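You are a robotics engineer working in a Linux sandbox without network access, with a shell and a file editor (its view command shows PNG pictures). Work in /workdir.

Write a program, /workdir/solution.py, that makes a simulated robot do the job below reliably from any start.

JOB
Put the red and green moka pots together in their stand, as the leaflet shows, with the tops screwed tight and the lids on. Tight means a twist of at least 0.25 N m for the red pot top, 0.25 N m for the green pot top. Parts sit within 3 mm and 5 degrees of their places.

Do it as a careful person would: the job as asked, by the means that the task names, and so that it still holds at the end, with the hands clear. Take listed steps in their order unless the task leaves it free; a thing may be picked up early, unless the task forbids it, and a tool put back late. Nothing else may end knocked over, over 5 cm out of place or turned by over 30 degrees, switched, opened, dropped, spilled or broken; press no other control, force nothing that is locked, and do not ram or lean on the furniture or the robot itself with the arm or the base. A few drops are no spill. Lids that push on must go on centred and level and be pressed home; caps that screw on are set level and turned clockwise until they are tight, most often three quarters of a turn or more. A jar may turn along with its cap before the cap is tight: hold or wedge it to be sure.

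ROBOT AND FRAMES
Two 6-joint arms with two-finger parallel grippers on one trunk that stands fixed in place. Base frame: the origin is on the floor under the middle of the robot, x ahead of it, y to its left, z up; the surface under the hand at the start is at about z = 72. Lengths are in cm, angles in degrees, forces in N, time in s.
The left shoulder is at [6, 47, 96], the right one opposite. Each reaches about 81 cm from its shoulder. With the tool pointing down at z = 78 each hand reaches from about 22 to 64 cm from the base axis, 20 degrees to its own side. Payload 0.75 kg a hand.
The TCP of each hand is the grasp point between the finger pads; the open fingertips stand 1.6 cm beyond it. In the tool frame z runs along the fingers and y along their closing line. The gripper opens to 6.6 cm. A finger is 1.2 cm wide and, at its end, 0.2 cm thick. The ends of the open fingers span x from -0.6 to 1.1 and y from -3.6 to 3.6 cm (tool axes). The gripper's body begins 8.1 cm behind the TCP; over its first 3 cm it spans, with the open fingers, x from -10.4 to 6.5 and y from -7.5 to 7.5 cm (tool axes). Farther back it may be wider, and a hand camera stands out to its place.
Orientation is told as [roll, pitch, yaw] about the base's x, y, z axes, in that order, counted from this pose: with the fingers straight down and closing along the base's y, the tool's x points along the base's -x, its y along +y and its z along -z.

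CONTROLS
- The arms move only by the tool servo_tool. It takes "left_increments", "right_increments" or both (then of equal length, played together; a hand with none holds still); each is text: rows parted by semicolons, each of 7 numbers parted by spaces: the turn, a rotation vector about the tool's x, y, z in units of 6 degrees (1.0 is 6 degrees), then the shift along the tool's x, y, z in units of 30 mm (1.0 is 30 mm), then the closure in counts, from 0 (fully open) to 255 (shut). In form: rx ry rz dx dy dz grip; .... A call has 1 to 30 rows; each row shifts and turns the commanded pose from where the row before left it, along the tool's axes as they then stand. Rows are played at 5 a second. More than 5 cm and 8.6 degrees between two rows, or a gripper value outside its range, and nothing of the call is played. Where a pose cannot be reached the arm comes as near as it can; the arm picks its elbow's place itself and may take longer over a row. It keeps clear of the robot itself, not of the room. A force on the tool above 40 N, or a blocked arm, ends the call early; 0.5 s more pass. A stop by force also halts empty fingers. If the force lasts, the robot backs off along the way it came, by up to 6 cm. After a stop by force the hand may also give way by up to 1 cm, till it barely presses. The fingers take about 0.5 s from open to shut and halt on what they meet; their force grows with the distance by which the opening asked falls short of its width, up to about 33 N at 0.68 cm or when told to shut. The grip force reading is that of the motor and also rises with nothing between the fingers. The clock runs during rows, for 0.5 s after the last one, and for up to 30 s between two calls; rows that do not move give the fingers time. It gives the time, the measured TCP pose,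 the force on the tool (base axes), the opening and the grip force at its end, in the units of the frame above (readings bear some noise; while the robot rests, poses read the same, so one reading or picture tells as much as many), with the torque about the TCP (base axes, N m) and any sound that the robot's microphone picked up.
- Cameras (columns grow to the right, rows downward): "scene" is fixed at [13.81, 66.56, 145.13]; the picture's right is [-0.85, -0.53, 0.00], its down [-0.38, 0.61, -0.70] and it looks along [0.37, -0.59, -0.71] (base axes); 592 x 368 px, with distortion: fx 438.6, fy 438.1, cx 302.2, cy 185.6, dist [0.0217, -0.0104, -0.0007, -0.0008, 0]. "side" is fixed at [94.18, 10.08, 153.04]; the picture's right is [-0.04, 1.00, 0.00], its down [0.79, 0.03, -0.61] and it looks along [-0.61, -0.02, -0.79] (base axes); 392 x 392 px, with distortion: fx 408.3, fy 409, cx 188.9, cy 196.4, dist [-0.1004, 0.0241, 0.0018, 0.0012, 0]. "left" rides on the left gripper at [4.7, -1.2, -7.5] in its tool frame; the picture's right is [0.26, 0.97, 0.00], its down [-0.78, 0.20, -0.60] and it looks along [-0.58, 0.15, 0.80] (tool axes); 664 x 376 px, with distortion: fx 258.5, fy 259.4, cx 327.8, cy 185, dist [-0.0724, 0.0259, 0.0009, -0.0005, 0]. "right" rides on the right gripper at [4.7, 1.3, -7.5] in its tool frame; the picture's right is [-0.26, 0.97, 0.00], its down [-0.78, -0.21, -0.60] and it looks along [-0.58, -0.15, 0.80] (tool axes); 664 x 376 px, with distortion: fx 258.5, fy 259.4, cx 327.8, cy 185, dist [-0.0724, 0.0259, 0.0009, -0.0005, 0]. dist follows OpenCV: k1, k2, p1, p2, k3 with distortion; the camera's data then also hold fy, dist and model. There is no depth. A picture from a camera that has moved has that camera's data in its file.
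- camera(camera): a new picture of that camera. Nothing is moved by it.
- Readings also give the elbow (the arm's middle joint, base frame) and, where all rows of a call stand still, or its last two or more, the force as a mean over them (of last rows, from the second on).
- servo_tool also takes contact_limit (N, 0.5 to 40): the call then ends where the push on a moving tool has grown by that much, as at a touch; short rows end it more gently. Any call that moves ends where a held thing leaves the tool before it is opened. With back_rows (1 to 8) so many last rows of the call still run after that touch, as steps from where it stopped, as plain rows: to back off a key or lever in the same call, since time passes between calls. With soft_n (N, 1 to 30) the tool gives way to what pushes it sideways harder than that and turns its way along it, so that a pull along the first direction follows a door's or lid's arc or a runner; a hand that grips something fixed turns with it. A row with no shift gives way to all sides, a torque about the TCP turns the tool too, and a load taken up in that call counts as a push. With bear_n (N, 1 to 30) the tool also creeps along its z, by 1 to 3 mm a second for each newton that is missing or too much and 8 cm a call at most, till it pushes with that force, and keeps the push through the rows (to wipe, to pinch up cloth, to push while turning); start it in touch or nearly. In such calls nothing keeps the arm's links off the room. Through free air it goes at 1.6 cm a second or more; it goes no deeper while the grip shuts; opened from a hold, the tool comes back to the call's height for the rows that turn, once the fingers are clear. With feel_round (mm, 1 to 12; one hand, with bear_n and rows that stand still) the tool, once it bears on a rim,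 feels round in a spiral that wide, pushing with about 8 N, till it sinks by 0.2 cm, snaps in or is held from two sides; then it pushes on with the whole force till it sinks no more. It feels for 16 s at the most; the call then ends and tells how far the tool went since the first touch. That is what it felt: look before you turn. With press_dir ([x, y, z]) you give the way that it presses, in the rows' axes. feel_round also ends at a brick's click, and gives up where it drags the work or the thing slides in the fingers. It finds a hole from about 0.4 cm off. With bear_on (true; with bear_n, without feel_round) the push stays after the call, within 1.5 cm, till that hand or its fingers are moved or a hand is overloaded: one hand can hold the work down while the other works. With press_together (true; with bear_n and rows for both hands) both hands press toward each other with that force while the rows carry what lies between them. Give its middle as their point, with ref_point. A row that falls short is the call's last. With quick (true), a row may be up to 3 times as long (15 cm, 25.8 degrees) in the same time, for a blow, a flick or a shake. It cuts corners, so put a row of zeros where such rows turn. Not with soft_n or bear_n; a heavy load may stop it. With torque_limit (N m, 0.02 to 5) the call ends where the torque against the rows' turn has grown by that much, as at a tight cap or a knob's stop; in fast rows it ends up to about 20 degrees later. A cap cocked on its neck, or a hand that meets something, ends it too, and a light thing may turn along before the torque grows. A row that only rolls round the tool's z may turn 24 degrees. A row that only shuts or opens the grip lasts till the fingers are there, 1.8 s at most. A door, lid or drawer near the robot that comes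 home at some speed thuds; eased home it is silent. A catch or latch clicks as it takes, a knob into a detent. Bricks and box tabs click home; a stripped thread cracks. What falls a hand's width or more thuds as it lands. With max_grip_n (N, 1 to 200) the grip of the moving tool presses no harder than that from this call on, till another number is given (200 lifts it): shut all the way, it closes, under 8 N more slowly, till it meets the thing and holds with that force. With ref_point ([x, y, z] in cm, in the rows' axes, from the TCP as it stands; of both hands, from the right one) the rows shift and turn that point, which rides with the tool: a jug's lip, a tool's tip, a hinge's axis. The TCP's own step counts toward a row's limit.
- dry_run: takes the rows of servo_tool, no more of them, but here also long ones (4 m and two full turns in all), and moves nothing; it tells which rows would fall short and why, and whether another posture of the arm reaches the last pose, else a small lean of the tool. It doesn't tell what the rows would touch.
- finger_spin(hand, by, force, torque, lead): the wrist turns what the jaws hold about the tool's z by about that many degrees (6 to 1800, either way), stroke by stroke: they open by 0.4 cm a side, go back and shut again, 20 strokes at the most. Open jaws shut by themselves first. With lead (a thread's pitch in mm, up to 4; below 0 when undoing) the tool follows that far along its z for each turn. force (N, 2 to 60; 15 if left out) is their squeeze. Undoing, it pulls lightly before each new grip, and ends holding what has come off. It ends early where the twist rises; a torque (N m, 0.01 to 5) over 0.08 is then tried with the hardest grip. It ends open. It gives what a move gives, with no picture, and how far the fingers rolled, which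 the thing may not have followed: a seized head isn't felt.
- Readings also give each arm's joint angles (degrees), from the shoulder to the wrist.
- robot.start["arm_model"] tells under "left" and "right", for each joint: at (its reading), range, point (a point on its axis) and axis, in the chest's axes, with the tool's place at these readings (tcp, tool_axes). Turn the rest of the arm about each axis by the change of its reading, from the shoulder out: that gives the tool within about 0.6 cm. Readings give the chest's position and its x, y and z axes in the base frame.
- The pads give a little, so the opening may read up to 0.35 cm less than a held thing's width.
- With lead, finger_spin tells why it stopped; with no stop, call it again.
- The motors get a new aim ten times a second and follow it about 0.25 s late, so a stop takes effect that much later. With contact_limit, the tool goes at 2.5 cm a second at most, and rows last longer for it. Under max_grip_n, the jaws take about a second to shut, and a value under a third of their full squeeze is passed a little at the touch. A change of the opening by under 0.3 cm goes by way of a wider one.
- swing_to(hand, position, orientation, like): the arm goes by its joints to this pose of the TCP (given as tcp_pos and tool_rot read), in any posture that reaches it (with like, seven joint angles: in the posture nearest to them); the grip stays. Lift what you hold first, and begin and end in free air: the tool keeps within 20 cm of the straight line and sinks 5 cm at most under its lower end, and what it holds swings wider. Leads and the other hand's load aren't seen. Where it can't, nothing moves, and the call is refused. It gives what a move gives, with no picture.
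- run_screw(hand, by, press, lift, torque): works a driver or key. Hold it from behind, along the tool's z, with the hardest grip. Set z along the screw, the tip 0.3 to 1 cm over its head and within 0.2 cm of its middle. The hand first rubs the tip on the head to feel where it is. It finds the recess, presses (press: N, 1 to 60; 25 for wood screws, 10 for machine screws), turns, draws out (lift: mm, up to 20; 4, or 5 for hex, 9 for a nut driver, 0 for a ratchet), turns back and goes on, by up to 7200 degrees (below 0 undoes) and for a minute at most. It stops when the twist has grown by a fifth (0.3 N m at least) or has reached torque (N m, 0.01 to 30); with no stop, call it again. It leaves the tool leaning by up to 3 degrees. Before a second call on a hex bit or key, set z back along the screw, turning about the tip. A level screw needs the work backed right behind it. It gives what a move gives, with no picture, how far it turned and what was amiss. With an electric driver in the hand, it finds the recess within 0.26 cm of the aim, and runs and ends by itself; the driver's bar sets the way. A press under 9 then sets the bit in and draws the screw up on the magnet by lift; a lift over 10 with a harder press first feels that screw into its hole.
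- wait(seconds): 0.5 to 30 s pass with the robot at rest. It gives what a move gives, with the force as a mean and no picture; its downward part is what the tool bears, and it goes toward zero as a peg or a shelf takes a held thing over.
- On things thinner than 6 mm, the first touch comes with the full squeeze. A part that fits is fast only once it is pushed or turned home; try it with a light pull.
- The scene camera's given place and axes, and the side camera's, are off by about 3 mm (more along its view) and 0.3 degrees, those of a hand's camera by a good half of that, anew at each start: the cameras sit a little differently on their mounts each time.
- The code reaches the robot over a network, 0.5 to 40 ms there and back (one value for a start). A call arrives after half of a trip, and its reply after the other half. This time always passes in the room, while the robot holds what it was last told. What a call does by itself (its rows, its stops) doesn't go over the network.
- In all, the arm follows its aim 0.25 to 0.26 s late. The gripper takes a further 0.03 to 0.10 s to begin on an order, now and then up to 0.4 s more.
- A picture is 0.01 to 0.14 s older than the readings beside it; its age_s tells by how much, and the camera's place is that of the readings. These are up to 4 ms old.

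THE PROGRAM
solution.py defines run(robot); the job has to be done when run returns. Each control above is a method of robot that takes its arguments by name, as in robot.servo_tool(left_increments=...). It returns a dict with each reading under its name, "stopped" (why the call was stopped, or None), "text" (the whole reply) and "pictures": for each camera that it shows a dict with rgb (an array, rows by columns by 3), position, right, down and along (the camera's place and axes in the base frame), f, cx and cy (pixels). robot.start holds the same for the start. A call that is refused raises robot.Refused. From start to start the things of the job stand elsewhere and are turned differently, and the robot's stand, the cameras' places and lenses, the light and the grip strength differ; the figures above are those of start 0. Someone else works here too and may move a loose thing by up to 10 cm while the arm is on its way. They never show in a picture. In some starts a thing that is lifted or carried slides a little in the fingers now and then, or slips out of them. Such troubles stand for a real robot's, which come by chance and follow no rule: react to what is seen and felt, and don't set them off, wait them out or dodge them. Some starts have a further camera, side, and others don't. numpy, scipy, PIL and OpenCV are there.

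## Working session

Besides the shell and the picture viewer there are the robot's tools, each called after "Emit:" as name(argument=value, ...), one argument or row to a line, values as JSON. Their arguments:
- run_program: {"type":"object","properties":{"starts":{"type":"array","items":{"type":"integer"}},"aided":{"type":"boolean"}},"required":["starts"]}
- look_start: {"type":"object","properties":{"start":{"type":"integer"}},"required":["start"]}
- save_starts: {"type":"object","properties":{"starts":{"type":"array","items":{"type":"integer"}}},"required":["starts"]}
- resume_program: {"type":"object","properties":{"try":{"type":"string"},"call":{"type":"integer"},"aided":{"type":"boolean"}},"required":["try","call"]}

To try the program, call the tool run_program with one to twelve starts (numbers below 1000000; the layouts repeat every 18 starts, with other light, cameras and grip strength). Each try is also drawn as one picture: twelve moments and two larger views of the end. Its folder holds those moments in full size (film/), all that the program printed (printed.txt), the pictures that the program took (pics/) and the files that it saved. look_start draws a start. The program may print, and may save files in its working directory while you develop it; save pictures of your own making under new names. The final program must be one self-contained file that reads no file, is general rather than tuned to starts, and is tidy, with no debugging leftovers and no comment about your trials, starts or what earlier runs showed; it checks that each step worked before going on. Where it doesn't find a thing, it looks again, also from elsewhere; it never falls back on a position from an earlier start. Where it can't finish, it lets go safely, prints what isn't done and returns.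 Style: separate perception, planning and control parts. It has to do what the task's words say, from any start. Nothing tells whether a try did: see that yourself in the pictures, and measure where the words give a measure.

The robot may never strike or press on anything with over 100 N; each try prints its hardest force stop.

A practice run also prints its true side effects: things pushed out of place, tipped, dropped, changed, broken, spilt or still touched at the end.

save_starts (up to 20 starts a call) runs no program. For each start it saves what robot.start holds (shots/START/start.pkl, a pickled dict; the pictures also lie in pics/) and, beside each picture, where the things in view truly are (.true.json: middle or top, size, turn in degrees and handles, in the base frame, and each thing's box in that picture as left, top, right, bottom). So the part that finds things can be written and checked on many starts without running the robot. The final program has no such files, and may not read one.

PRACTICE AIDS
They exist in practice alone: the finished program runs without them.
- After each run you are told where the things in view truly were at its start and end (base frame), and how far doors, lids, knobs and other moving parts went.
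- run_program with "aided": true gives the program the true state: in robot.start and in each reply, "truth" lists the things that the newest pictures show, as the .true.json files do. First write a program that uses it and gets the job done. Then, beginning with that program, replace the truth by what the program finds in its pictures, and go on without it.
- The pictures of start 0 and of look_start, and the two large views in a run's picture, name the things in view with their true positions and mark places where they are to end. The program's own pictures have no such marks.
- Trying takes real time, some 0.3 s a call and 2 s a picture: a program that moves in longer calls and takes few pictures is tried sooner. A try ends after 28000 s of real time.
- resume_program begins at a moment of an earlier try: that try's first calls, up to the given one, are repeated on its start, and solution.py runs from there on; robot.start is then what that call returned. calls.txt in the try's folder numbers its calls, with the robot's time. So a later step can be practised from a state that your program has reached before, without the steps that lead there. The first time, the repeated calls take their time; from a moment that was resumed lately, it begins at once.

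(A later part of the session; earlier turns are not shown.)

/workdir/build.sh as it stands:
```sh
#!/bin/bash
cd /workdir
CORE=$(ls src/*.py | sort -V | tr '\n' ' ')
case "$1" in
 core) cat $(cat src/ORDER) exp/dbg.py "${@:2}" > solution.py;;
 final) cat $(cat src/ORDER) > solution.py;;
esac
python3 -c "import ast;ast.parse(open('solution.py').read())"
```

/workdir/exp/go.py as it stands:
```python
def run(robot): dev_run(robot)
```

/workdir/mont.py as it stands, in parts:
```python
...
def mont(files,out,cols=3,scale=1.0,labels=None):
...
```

Emit:
run_program(
  starts=[110,111,112,113,114,115,116,117,118,119],
)

```text
start 110: the program ran to its end; ended at 1422 s after 1376 calls; force stops 0; side effects: none; picture: runs/032_start110/film.png
truly, at the start (base frame, cm): pot stand middle [43.0, -2.2, 74.4], turned 87.0 degrees; large boiler middle [32.6, 12.9, 76.3], turned -91.0 degrees; large filled funnel middle [57.3, -7.9, 75.9], turned 125.0 degrees; large gasket middle [36.6, 21.9, 73.6], turned -100.0 degrees; large filter plate middle [55.1, 13.0, 74.5], turned -91.0 degrees; red pot lid middle [41.7, 14.0, 74.7], turned -177.0 degrees; small boiler middle [31.1, -10.5, 75.9], turned -55.0 degrees; small filled funnel middle [51.7, 0.6, 75.5], turned -69.0 degrees; small gasket middle [30.4, 3.5, 73.6], turned 92.0 degrees; small filter plate middle [54.9, -15.0, 74.5], turned -91.0 degrees; green pot lid middle [30.4, -22.0, 74.7], turned -173.0 degrees; red pot top middle [56.2, 20.6, 76.9], turned 172.0 degrees; green pot top middle [50.5, -24.0, 76.4], turned -17.0 degrees; walnut divider middle [37.7, -42.5, 73.0], turned -90.0 degrees; walnut divider middle [55.0, -42.5, 73.0], turned -90.0 degrees; oak linen tray middle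 [59.2, -42.5, 73.8], turned -90.0 degrees
truly, at the end (base frame, cm): pot stand middle [41.0, -1.5, 74.4], turned 83.0 degrees; large boiler middle [40.3, -7.6, 77.8], turned 73.0 degrees; large filled funnel middle [40.3, -7.5, 78.3], turned -55.0 degrees; large gasket middle [40.3, -7.5, 81.0], turned 84.0 degrees; large filter plate middle [40.3, -7.5, 81.8], turned 9.0 degrees; red pot lid middle [40.3, -7.5, 87.9], turned -167.0 degrees; small boiler middle [41.6, 4.4, 77.4], turned -142.0 degrees; small filled funnel middle [41.6, 4.5, 77.9], turned -175.0 degrees; small gasket middle [41.6, 4.5, 80.2], turned -28.0 degrees; small filter plate middle [41.6, 4.5, 81.0], turned -178.0 degrees; green pot lid middle [41.6, 4.4, 86.1], turned -154.0 degrees; red pot top middle [40.1, -9.1, 83.3], turned 83.0 degrees; green pot top middle [41.5, 2.9, 81.9], turned 86.0 degrees; walnut divider middle [37.7, -42.5, 73.0], turned -90.0 degrees; yellow bar cloth middle [35.4, 35.4, 74.1]; red napkin middle [51.1, 34.2, 73.6]
Setback: the small boiler didn't go in
Setback: the small boiler didn't go in
Setback: the small boiler didn't go in
Setback: the small boiler didn't go in
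Setback: the small boiler didn't go in
Setback: the small gasket didn't go in
Setback: the small gasket didn't go in
Both pots are put together.

start 111: the program ran to its end; ended at 1295 s after 1268 calls; force stops 0; side effects: none; picture: runs/032_start111/film.png
truly, at the start (base frame, cm): pot stand middle [40.2, 12.5, 74.4], turned -89.0 degrees; large boiler middle [28.4, 26.0, 76.3], turned -89.0 degrees; large filled funnel middle [49.2, 8.0, 75.9], turned 37.0 degrees; large gasket middle [52.1, -8.7, 73.6], turned 132.0 degrees; large filter plate middle [50.9, 26.7, 74.5], turned -89.0 degrees; red pot lid middle [28.2, 35.3, 74.7], turned -89.0 degrees; small boiler middle [27.8, 4.9, 75.9], turned -59.0 degrees; small filled funnel middle [51.1, 17.7, 75.5], turned -89.0 degrees; small gasket middle [27.2, 13.4, 73.6], turned 28.0 degrees; small filter plate middle [51.5, -1.3, 74.5], turned -89.0 degrees; green pot lid middle [29.2, -10.7, 74.7], turned -89.0 degrees; red pot top middle [39.0, 32.2, 76.9], turned 0.0 degrees; green pot top middle [40.7, -5.9, 76.4], turned -116.0 degrees; moka parts board middle [39.7, 12.5, 73.4], turned -89.0 degrees; walnut divider middle [32.7, -27.5, 73.0], turned -90.0 degrees; walnut divider middle [50.0, -27.5, 73.0], turned -90.0 degrees
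truly, at the end (base frame, cm): pot stand middle [39.8, 12.7, 74.4], turned -91.0 degrees; large boiler middle [40.0, 18.8, 77.8], turned 82.0 degrees; large filled funnel middle [40.1, 18.8, 78.3], turned -158.0 degrees; large gasket middle [40.1, 18.8, 81.0], turned -29.0 degrees; large filter plate middle [40.1, 18.7, 81.8], turned 50.0 degrees; red pot lid middle [40.0, 18.7, 87.9], turned -101.0 degrees; small boiler middle [39.8, 6.6, 77.4], turned 142.0 degrees; small filled funnel middle [39.8, 6.6, 77.9], turned 76.0 degrees; small gasket middle [39.8, 6.5, 80.2], turned -152.0 degrees; small filter plate middle [39.8, 6.5, 81.0], turned 94.0 degrees; green pot lid middle [39.8, 6.5, 86.1], turned -69.0 degrees; red pot top middle [40.0, 20.4, 83.3], turned -88.0 degrees; green pot top middle [39.7, 8.2, 81.9], turned -86.0 degrees; yellow bar cloth middle [30.4, 50.4, 74.1]; red napkin middle [46.1, 49.2, 73.6]; walnut divider middle [32.7, -27.5, 73.0], turned -90.0 degrees
Both pots are put together.

start 112: the program ran to its end; ended at 1041 s after 1010 calls; force stops 1, the hardest at 40 N; side effects: none; picture: runs/032_start112/film.png
truly, at the start (base frame, cm): pot stand middle [40.5, 12.0, 74.4], turned -90.0 degrees; large boiler middle [26.4, 24.0, 76.3], turned 20.0 degrees; large filled funnel middle [51.5, 7.0, 75.9], turned -90.0 degrees; large gasket middle [29.8, 8.5, 73.6], turned -139.0 degrees; large filter plate middle [51.5, 26.0, 74.5], turned -90.0 degrees; red pot lid middle [26.9, 34.2, 74.7], turned 154.0 degrees; small boiler middle [54.6, -8.4, 75.9], turned 177.0 degrees; small filled funnel middle [51.5, 17.0, 75.5], turned -90.0 degrees; small gasket middle [29.0, 16.5, 73.6], turned -90.0 degrees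; small filter plate middle [51.5, -2.0, 74.5], turned -90.0 degrees; green pot lid middle [26.0, -9.7, 74.7], turned 115.0 degrees; red pot top middle [40.4, 30.0, 76.9], turned -13.0 degrees; green pot top middle [37.8, -5.5, 76.4], turned -9.0 degrees; moka parts board middle [40.0, 12.0, 73.4], turned -90.0 degrees; walnut divider middle [32.7, -27.5, 73.0], turned -90.0 degrees; walnut divider middle [50.0, -27.5, 73.0], turned -90.0 degrees
truly, at the end (base frame, cm): pot stand middle [40.1, 11.9, 74.4], turned -92.0 degrees; large boiler middle [40.2, 17.8, 77.8], turned -172.0 degrees; large filled funnel middle [40.1, 17.8, 78.3], turned 72.0 degrees; large gasket middle [40.1, 17.8, 81.0], turned 21.0 degrees; large filter plate middle [40.2, 17.8, 81.8], turned 53.0 degrees; red pot lid middle [40.2, 17.8, 87.9], turned 146.0 degrees; small boiler middle [39.9, 5.8, 77.4], turned -17.0 degrees; small filled funnel middle [39.9, 5.8, 77.9], turned 40.0 degrees; small gasket middle [39.9, 5.8, 80.2], turned 44.0 degrees; small filter plate middle [39.9, 5.8, 81.0], turned 63.0 degrees; green pot lid middle [40.0, 5.7, 86.1], turned 136.0 degrees; red pot top middle [40.2, 19.4, 83.3], turned -90.0 degrees; green pot top middle [39.9, 7.4, 82.0], turned -87.0 degrees; yellow bar cloth middle [30.4, 50.4, 74.1]; red napkin middle [46.1, 49.2, 73.6]; walnut divider middle [32.7, -27.5, 73.0], turned -90.0 degrees
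Both pots are put together.

start 113: the program ran to its end; ended at 1249 s after 1254 calls; force stops 0; side effects: none; picture: runs/032_start113/film.png
truly, at the start (base frame, cm): pot stand middle [45.5, 7.0, 74.4], turned -90.0 degrees; large boiler middle [31.4, 20.1, 76.3], turned 159.0 degrees; large filled funnel middle [55.9, -16.6, 75.9], turned 112.0 degrees; large gasket middle [34.0, 2.5, 73.6], turned -90.0 degrees; large filter plate middle [56.5, 21.0, 74.5], turned -90.0 degrees; red pot lid middle [34.1, 32.3, 74.7], turned 124.0 degrees; small boiler middle [34.0, -6.7, 75.9], turned -90.0 degrees; small filled funnel middle [59.1, 13.6, 75.5], turned 97.0 degrees; small gasket middle [36.1, 9.9, 73.6], turned 104.0 degrees; small filter plate middle [56.5, -7.0, 74.5], turned -90.0 degrees; green pot lid middle [34.0, -16.0, 74.7], turned -90.0 degrees; red pot top middle [51.9, 30.2, 76.9], turned -45.0 degrees; green pot top middle [45.0, -11.7, 76.4], turned 77.0 degrees; moka parts board middle [45.0, 7.0, 73.4], turned -90.0 degrees; walnut divider middle [37.7, -32.5, 73.0], turned -90.0 degrees; walnut divider middle [55.0, -32.5, 73.0], turned -90.0 degrees
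truly, at the end (base frame, cm): pot stand middle [42.3, 9.8, 74.4], turned -96.0 degrees; large boiler middle [43.1, 15.9, 77.8], turned -36.0 degrees; large filled funnel middle [43.1, 15.8, 78.3], turned -41.0 degrees; large gasket middle [43.1, 15.8, 81.0], turned 39.0 degrees; large filter plate middle [43.2, 15.8, 81.8], turned 50.0 degrees; red pot lid middle [43.1, 15.9, 87.9], turned 107.0 degrees; small boiler middle [41.7, 3.8, 77.4], turned -107.0 degrees; small filled funnel middle [41.7, 3.8, 78.0], turned 47.0 degrees; small gasket middle [41.7, 3.8, 80.2], turned 18.0 degrees; small filter plate middle [41.8, 3.9, 81.0], turned -133.0 degrees; green pot lid middle [41.7, 3.8, 86.1], turned -52.0 degrees; red pot top middle [43.3, 17.4, 83.3], turned -97.0 degrees; green pot top middle [41.7, 5.4, 82.0], turned -91.0 degrees; yellow bar cloth middle [35.4, 45.4, 74.1]; walnut divider middle [37.7, -32.5, 73.0], turned -90.0 degrees; red napkin middle [51.1, 44.2, 73.6]
Setback: the small top didn't go in
Setback: the small top didn't go in
Setback: the large top isn't where it was
Both pots are put together.

start 114: the program ran to its end; ended at 1162 s after 1211 calls; force stops 0; side effects: none; picture: runs/032_start114/film.png
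truly, at the start (base frame, cm): pot stand middle [43.2, 7.6, 74.4], turned -90.0 degrees; large boiler middle [31.7, 21.3, 76.3], turned -90.0 degrees; large filled funnel middle [45.8, -8.6, 75.9], turned 170.0 degrees; large gasket middle [28.3, 5.4, 73.6], turned 91.0 degrees; large filter plate middle [54.2, 21.6, 74.5], turned -90.0 degrees; red pot lid middle [29.9, 34.2, 74.7], turned 90.0 degrees; small boiler middle [28.0, -6.3, 75.9], turned -180.0 degrees; small filled funnel middle [57.6, 11.9, 75.5], turned -110.0 degrees; small gasket middle [53.6, 32.9, 73.6], turned 151.0 degrees; small filter plate middle [54.2, -6.4, 74.5], turned -90.0 degrees; green pot lid middle [56.2, -13.4, 74.7], turned 37.0 degrees; red pot top middle [44.3, 28.6, 76.9], turned 180.0 degrees; green pot top middle [45.9, -16.9, 76.4], turned 179.0 degrees; moka parts board middle [42.7, 7.6, 73.4], turned -90.0 degrees; walnut divider middle [37.7, -32.5, 73.0], turned -90.0 degrees; walnut divider middle [55.0, -32.5, 73.0], turned -90.0 degrees
truly, at the end (base frame, cm): pot stand middle [40.0, 8.8, 74.4], turned -91.0 degrees; large boiler middle [40.2, 14.8, 77.8], turned -113.0 degrees; large filled funnel middle [40.2, 14.8, 78.3], turned 118.0 degrees; large gasket middle [40.2, 14.8, 81.0], turned 83.0 degrees; large filter plate middle [40.2, 14.9, 81.8], turned -127.0 degrees; red pot lid middle [40.2, 14.8, 87.9], turned 76.0 degrees; small boiler middle [39.9, 2.9, 77.4], turned 94.0 degrees; small filled funnel middle [39.8, 2.9, 77.9], turned 131.0 degrees; small gasket middle [39.9, 2.9, 80.2], turned -19.0 degrees; small filter plate middle [39.8, 2.9, 81.0], turned -174.0 degrees; green pot lid middle [39.9, 2.9, 86.1], turned 59.0 degrees; red pot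 top middle [40.1, 16.4, 83.3], turned -87.0 degrees; green pot top middle [39.8, 4.5, 82.0], turned -86.0 degrees; yellow bar cloth middle [35.4, 45.4, 74.1]; walnut divider middle [37.7, -32.5, 73.0], turned -90.0 degrees; red napkin middle [51.1, 44.2, 73.6]
Setback: the large boiler doesn't sit right
Setback: the large boiler slipped in the fingers
Both pots are put together.

start 115: the program ran to its end; ended at 1389 s after 1312 calls; force stops 0; side effects: none; picture: runs/032_start115/film.png
truly, at the start (base frame, cm): pot stand middle [44.9, 7.1, 74.4], turned -90.0 degrees; large boiler middle [34.4, 17.2, 76.3], turned 174.0 degrees; large filled funnel middle [53.9, 8.4, 75.9], turned 114.0 degrees; large gasket middle [33.0, 7.9, 73.6], turned 109.0 degrees; large filter plate middle [55.9, 21.1, 74.5], turned -90.0 degrees; red pot lid middle [38.4, 28.6, 74.7], turned 139.0 degrees; small boiler middle [41.4, -9.2, 75.9], turned -177.0 degrees; small filled funnel middle [47.3, 21.7, 75.5], turned 16.0 degrees; small gasket middle [46.7, 30.7, 73.6], turned -179.0 degrees; small filter plate middle [55.9, -6.9, 74.5], turned -90.0 degrees; green pot lid middle [30.9, -12.4, 74.7], turned -108.0 degrees; red pot top middle [56.1, 30.0, 76.9], turned 108.0 degrees; green pot top middle [56.4, -15.4, 76.4], turned -71.0 degrees; moka parts board middle [44.4, 7.1, 73.4], turned -90.0 degrees; walnut divider middle [37.7, -32.5, 73.0], turned -90.0 degrees; walnut divider middle [55.0, -32.5, 73.0], turned -90.0 degrees
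truly, at the end (base frame, cm): pot stand middle [41.9, 9.5, 74.4], turned -85.0 degrees; large boiler middle [41.3, 15.4, 77.8], turned 156.0 degrees; large filled funnel middle [41.4, 15.4, 78.3], turned 92.0 degrees; large gasket middle [41.4, 15.4, 81.0], turned 72.0 degrees; large filter plate middle [41.4, 15.3, 81.8], turned -95.0 degrees; red pot lid middle [41.3, 15.3, 87.9], turned 128.0 degrees; small boiler middle [42.4, 3.6, 77.4], turned 74.0 degrees; small filled funnel middle [42.4, 3.7, 77.9], turned -176.0 degrees; small gasket middle [42.4, 3.7, 80.2], turned 20.0 degrees; small filter plate middle [42.5, 3.7, 81.0], turned 144.0 degrees; green pot lid middle [42.4, 3.6, 86.1], turned -91.0 degrees; red pot top middle [41.4, 16.9, 83.3], turned -91.0 degrees; green pot top middle [42.4, 5.2, 81.9], turned -88.0 degrees; yellow bar cloth middle [35.4, 45.4, 74.1]; walnut divider middle [37.7, -32.5, 73.0], turned -90.0 degrees; red napkin middle [51.1, 44.2, 73.6]
Setback: the large gasket didn't go in
Setback: the small gasket didn't go in
Setback: the small gasket didn't go in
Setback: the small gasket didn't go in
Setback: the large lid isn't where it was
Stopped: the large lid can't be found
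Not done: the large lid isn't in its place; the small lid isn't in its place

start 116: the program ran to its end; ended at 1274 s after 1267 calls; force stops 0; side effects: none; picture: runs/032_start116/film.png
truly, at the start (base frame, cm): pot stand middle [46.1, 8.0, 74.4], turned -90.0 degrees; large boiler middle [36.1, 19.8, 76.3], turned -71.0 degrees; large filled funnel middle [57.2, 3.0, 75.9], turned -90.0 degrees; large gasket middle [34.7, 3.4, 73.6], turned -90.0 degrees; large filter plate middle [57.1, 22.0, 74.5], turned -90.0 degrees; red pot lid middle [34.9, 28.4, 74.7], turned 3.0 degrees; small boiler middle [31.1, -3.2, 75.9], turned -177.0 degrees; small filled funnel middle [55.1, 10.3, 75.5], turned 139.0 degrees; small gasket middle [36.6, -13.8, 73.6], turned 104.0 degrees; small filter plate middle [57.2, -6.0, 74.5], turned -90.0 degrees; green pot lid middle [58.7, -13.1, 74.7], turned -25.0 degrees; red pot top middle [45.2, 30.9, 76.9], turned 37.0 degrees; green pot top middle [47.3, -13.0, 76.4], turned -180.0 degrees; walnut divider middle [37.7, -32.5, 73.0], turned -90.0 degrees; moka parts board middle [45.6, 8.0, 73.4], turned -90.0 degrees; walnut divider middle [55.0, -32.5, 73.0], turned -90.0 degrees
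truly, at the end (base frame, cm): pot stand middle [42.4, 11.1, 74.4], turned -83.0 degrees; large boiler middle [41.6, 17.0, 77.8], turned 92.0 degrees; large filled funnel middle [41.7, 17.0, 78.3], turned 65.0 degrees; large gasket middle [41.7, 17.1, 81.0], turned 33.0 degrees; large filter plate middle [41.7, 17.1, 81.8], turned 45.0 degrees; red pot lid middle [41.7, 17.1, 87.9], turned -3.0 degrees; small boiler middle [43.0, 5.1, 77.4], turned 113.0 degrees; small filled funnel middle [43.0, 5.0, 77.9], turned 43.0 degrees; small gasket middle [43.0, 5.1, 80.2], turned 46.0 degrees; small filter plate middle [43.1, 5.0, 81.0], turned -167.0 degrees; green pot lid middle [43.0, 5.0, 86.1], turned -2.0 degrees; red pot top middle [41.5, 18.6, 83.3], turned -86.0 degrees; green pot top middle [43.0, 6.7, 82.0], turned -88.0 degrees; yellow bar cloth middle [35.4, 45.4, 74.1]; walnut divider middle [37.7, -32.5, 73.0], turned -90.0 degrees; red napkin middle [51.1, 44.2, 73.6]
Both pots are put together.

start 117: the program ran to its end; ended at 1268 s after 1215 calls; force stops 1, the hardest at 40 N; side effects: none; picture: runs/032_start117/film.png
truly, at the start (base frame, cm): pot stand middle [45.5, 12.0, 74.4], turned -90.0 degrees; large boiler middle [35.1, 25.0, 76.3], turned -173.0 degrees; large filled funnel middle [57.9, 12.2, 75.9], turned -94.0 degrees; large gasket middle [34.0, 7.5, 73.6], turned -90.0 degrees; large filter plate middle [56.5, 26.0, 74.5], turned -90.0 degrees; red pot lid middle [45.3, 32.0, 74.7], turned -35.0 degrees; small boiler middle [31.8, -2.2, 75.9], turned 20.0 degrees; small filled funnel middle [54.8, -11.6, 75.5], turned -174.0 degrees; small gasket middle [34.0, 16.5, 73.6], turned -90.0 degrees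; small filter plate middle [56.5, -2.0, 74.5], turned -90.0 degrees; green pot lid middle [32.1, -10.6, 74.7], turned 180.0 degrees; red pot top middle [58.5, 35.6, 76.9], turned 87.0 degrees; green pot top middle [46.6, -9.0, 76.4], turned -180.0 degrees; walnut divider middle [37.7, -27.5, 73.0], turned -90.0 degrees; moka parts board middle [45.0, 12.0, 73.4], turned -90.0 degrees; walnut divider middle [55.0, -27.5, 73.0], turned -90.0 degrees
truly, at the end (base frame, cm): pot stand middle [43.8, 10.8, 74.4], turned -90.0 degrees; large boiler middle [44.0, 16.9, 77.8], turned -177.0 degrees; large filled funnel middle [44.0, 16.9, 78.3], turned -106.0 degrees; large gasket middle [44.0, 16.9, 81.0], turned -126.0 degrees; large filter plate middle [44.0, 16.8, 81.8], turned -117.0 degrees; red pot lid middle [44.0, 16.9, 87.9], turned -53.0 degrees; small boiler middle [43.9, 4.9, 77.4], turned -58.0 degrees; small gasket middle [43.9, 4.9, 80.2], turned 129.0 degrees; small filter plate middle [44.0, 4.9, 81.0], turned 152.0 degrees; green pot lid middle [43.9, 4.9, 86.1], turned -162.0 degrees; red pot top middle [43.8, 18.4, 83.3], turned -84.0 degrees; green pot top middle [43.9, 6.5, 81.9], turned -90.0 degrees; yellow bar cloth middle [35.4, 50.4, 74.1]; red napkin middle [51.1, 49.2, 73.6]; walnut divider middle [37.7, -27.5, 73.0], turned -90.0 degrees; walnut divider middle [55.0, -27.5, 73.0], turned -90.0 degrees
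Setback: the large boiler slipped in the fingers
Both pots are put together.

start 118: the program ran to its end; ended at 1250 s after 1294 calls; force stops 0; side effects: none; picture: runs/032_start118/film.png
truly, at the start (base frame, cm): pot stand middle [41.5, 10.8, 74.4], turned -87.0 degrees; large boiler middle [30.5, 27.7, 76.3], turned -86.0 degrees; large filled funnel middle [53.8, 9.6, 75.9], turned 49.0 degrees; large gasket middle [31.4, 7.4, 73.6], turned -157.0 degrees; large filter plate middle [51.5, 26.0, 74.5], turned -90.0 degrees; red pot lid middle [31.0, 37.9, 74.7], turned -152.0 degrees; small boiler middle [29.0, -1.7, 75.9], turned -90.0 degrees; small filled funnel middle [52.4, 32.5, 75.5], turned -85.0 degrees; small gasket middle [27.0, 16.5, 73.6], turned -165.0 degrees; small filter plate middle [51.5, -2.0, 74.5], turned -90.0 degrees; green pot lid middle [26.4, -12.0, 74.7], turned 67.0 degrees; red pot top middle [41.6, 33.0, 76.9], turned 180.0 degrees; green pot top middle [41.6, -9.0, 76.4], turned 180.0 degrees; moka parts board middle [40.0, 12.0, 73.4], turned -90.0 degrees; walnut divider middle [32.7, -27.5, 73.0], turned -90.0 degrees; walnut divider middle [50.0, -27.5, 73.0], turned -90.0 degrees
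truly, at the end (base frame, cm): pot stand middle [41.6, 10.7, 74.4], turned -89.0 degrees; large boiler middle [41.6, 16.7, 77.8], turned -104.0 degrees; large filled funnel middle [41.5, 16.8, 78.3], turned 29.0 degrees; large gasket middle [41.6, 16.8, 81.0], turned 169.0 degrees; large filter plate middle [41.5, 16.8, 81.8], turned -127.0 degrees; red pot lid middle [41.6, 16.7, 87.9], turned -173.0 degrees; small boiler middle [41.6, 4.8, 77.4], turned 116.0 degrees; small filled funnel middle [41.6, 4.8, 77.9], turned 69.0 degrees; small gasket middle [41.6, 4.8, 80.2], turned 18.0 degrees; small filter plate middle [41.7, 4.8, 81.0], turned 95.0 degrees; green pot lid middle [41.6, 4.7, 86.1], turned 97.0 degrees; red pot top middle [41.4, 18.3, 83.3], turned -84.0 degrees; green pot top middle [41.5, 6.3, 82.0], turned -85.0 degrees; yellow bar cloth middle [30.4, 50.4, 74.1]; red napkin middle [46.1, 49.2, 73.6]; walnut divider middle [32.7, -27.5, 73.0], turned -90.0 degrees
Setback: the small gasket didn't go in
Both pots are put together.

start 119: the program ran to its end; ended at 1118 s after 1106 calls; force stops 0; side effects: none; picture: runs/032_start119/film.png
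truly, at the start (base frame, cm): pot stand middle [45.5, 17.0, 74.4], turned -90.0 degrees; large boiler middle [34.0, 30.7, 76.3], turned -90.0 degrees; large filled funnel middle [56.5, 12.0, 75.9], turned -90.0 degrees; large gasket middle [34.0, 12.5, 73.6], turned -90.0 degrees; large filter plate middle [56.5, 31.0, 74.5], turned -90.0 degrees; red pot lid middle [33.9, 42.9, 74.7], turned -44.0 degrees; small boiler middle [36.6, 4.9, 75.9], turned 8.0 degrees; small filled funnel middle [59.7, 20.2, 75.5], turned 51.0 degrees; small gasket middle [34.9, 20.6, 73.6], turned -72.0 degrees; small filter plate middle [56.5, 3.0, 74.5], turned -90.0 degrees; green pot lid middle [36.9, -4.3, 74.7], turned 160.0 degrees; red pot top middle [53.5, 40.6, 76.9], turned -87.0 degrees; green pot top middle [46.6, -4.0, 76.4], turned -180.0 degrees; red napkin middle [51.1, 54.3, 73.6]; moka parts board middle [45.0, 17.0, 73.4], turned -90.0 degrees; yellow bar cloth middle [35.3, 55.5, 74.1]
truly, at the end (base frame, cm): pot stand middle [45.6, 16.8, 74.4], turned -92.0 degrees; large boiler middle [45.8, 23.0, 77.8], turned 61.0 degrees; large filled funnel middle [45.8, 22.9, 78.3], turned 62.0 degrees; large gasket middle [45.8, 22.9, 81.0], turned 75.0 degrees; red pot lid middle [45.8, 22.9, 87.9], turned -67.0 degrees; small boiler middle [45.4, 10.7, 77.4], turned -151.0 degrees; small filled funnel middle [45.5, 10.7, 77.9], turned -156.0 degrees; small gasket middle [45.5, 10.7, 80.2], turned 84.0 degrees; small filter plate middle [45.4, 10.7, 81.0], turned 72.0 degrees; green pot lid middle [45.4, 10.7, 86.1], turned 176.0 degrees; red pot top middle [45.8, 24.5, 83.3], turned -91.0 degrees; green pot top middle [45.4, 12.3, 82.0], turned -89.0 degrees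; yellow bar cloth middle [35.3, 55.5, 74.1]; red napkin middle [51.1, 54.3, 73.6]; walnut divider middle [37.7, -22.5, 73.0], turned -90.0 degrees; moka parts board middle [45.0, 17.0, 73.4], turned -90.0 degrees
Setback: the large top slipped in the fingers
Both pots are put together.
```

View /workdir/runs/032_start115/film.png

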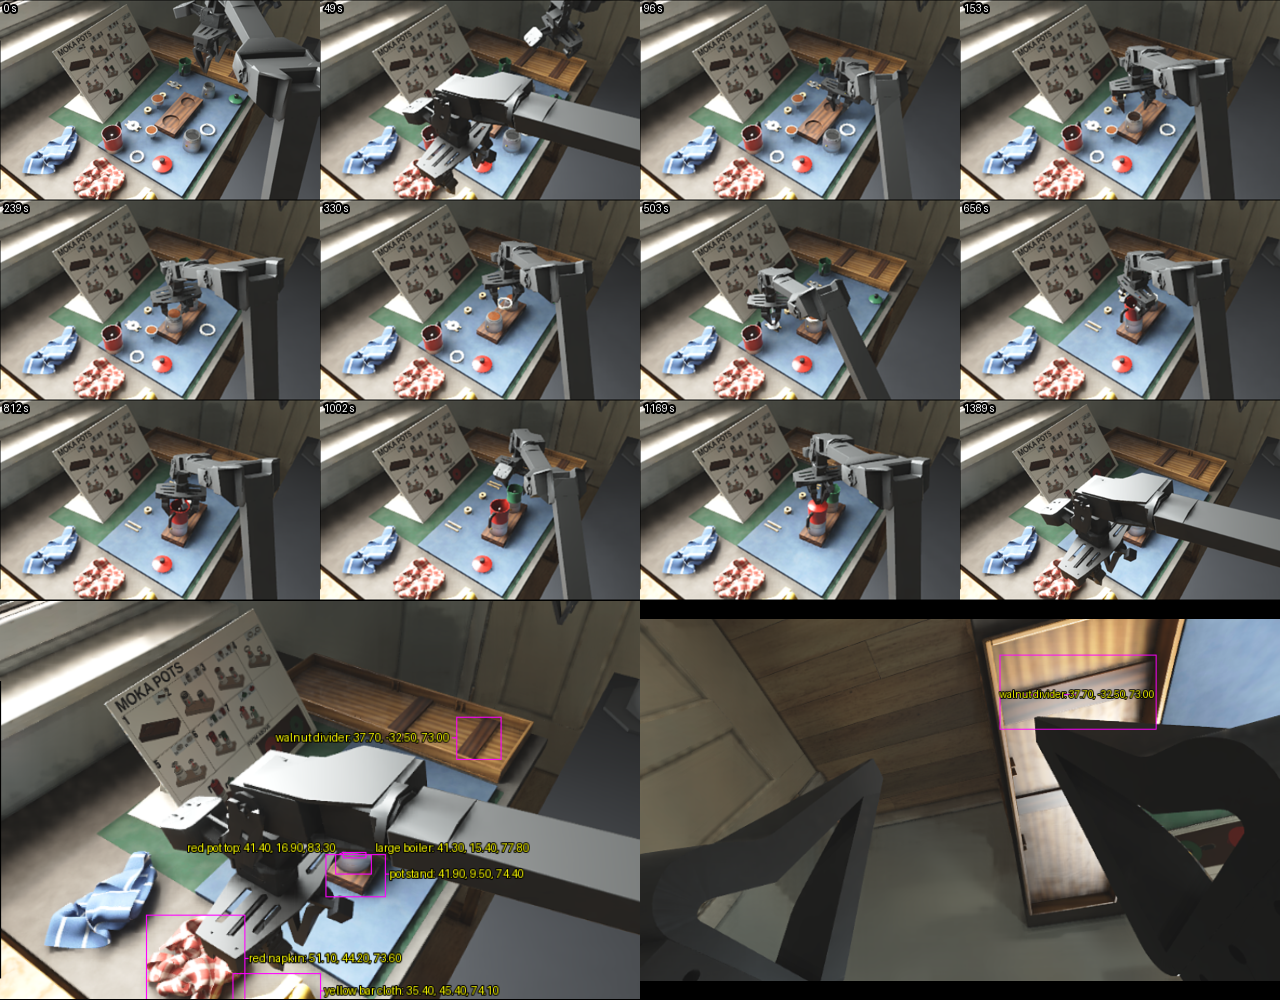

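```bash
cd /workdir; cp solution.py final_1300.py; ls runs/032_start115 runs/032_start115/pics | head -20; sed -n 200,203p runs/032_start115/calls.txt | cut -c1-400
```

```text
runs/032_start115:
calls.txt
film
film.png
pics
printed.txt
solution.py

runs/032_start115/pics:
000_left.json
000_left.png
000_right.json
000_right.png
000_scene.json
000_scene.png
000_side.json
000_side.png
003_left.json
003_left.png
006_left.json
200 222.6 s servo_tool
201 223.4 s servo_tool
202 226.5 s servo_tool
203 226.5 s camera
```

```bash
cd /workdir; ls runs/032_start115/pics/*.png | wc -l; ls runs/032_start115/pics/*.png | xargs -n1 basename | sort -n | tail -62 | tr '\n' ' '; cat mont.py
```

```text
148
1042_left.png 1093_left.png 1145_left.png 1181_left.png 1184_left.png 1193_left.png 1199_left.png 1222_left.png 1224_left.png 1233_left.png 1240_left.png 1270_left.png 1272_left.png 1273_left.png 1275_left.png 1277_left.png 1280_left.png 1282_left.png 1284_left.png 1286_left.png 1288_left.png 1290_left.png 1292_left.png 1294_left.png 1296_left.png 1298_left.png 1300_left.png 1302_left.png 1304_left.png 1307_right.png 1309_right.png 1311_right.png 1313_right.png 1315_right.png 1317_right.png 1319_right.png 1322_right.png 1324_right.png 1326_right.png 1328_right.png 1330_right.png 1332_right.png 1334_right.png 1336_right.png 1338_right.png 1340_right.png 1342_right.png 1344_right.png 1346_right.png 1348_right.png 1350_right.png 1353_left.png 1355_left.png 1357_left.png 1359_left.png 1361_left.png 1364_left.png 1366_left.png 1368_left.png 1370_left.png 1372_left.png 1374_left.png import cv2,numpy as np,sys
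def mont(files,out,cols=3,scale=1.0,labels=None):
    ims=[cv2.imread(f) if isinstance(f,str) else f for f in files]
    ims=[cv2.resize(i,None,fx=scale,fy=scale,interpolation=cv2.INTER_CUBIC if scale>1 else cv2.INTER_AREA) if scale!=1 else i.copy() for i in ims]
    h=max(i.shape[0] for i in ims);w=max(i.shape[1] for i in ims)
    rows=(len(ims)+cols-1)//cols
    M=np.zeros((rows*h,cols*w,3),np.uint8)
    for k,i in enumerate(ims):
        if labels: cv2.putText(i,str(labels[k]),(3,14),0,0.5,(0,255,255),1)
        M[k//cols*h:k//cols*h+i.shape[0],k%cols*w:k%cols*w+i.shape[1]]=i
    cv2.imwrite(out,M)
```

```bash
cd /workdir; python3 -c "
from mont import *
n=[1222,1270,1272,1273,1275,1277]
mont([f'runs/032_start115/pics/{i}_left.png' for i in n],'v/m.png',2,1,n)"
```

```text
(no output)
```

View /workdir/v/m.png

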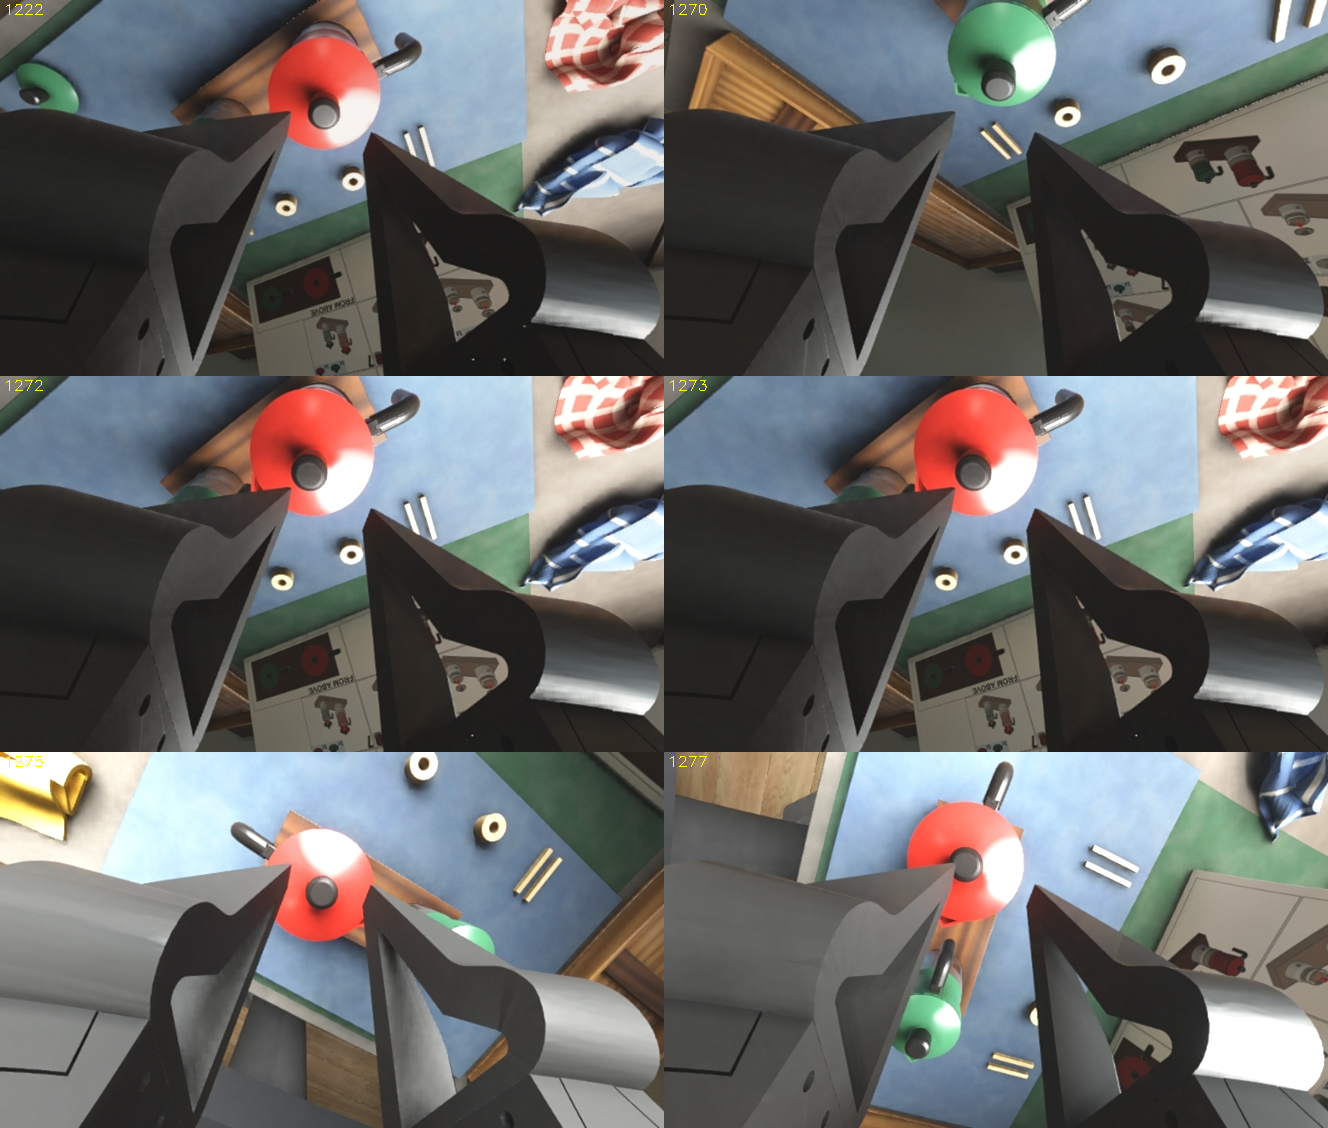

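```bash
cd /workdir; ./build.sh core exp/j1.py exp/go.py
```

```text
(no output)
```

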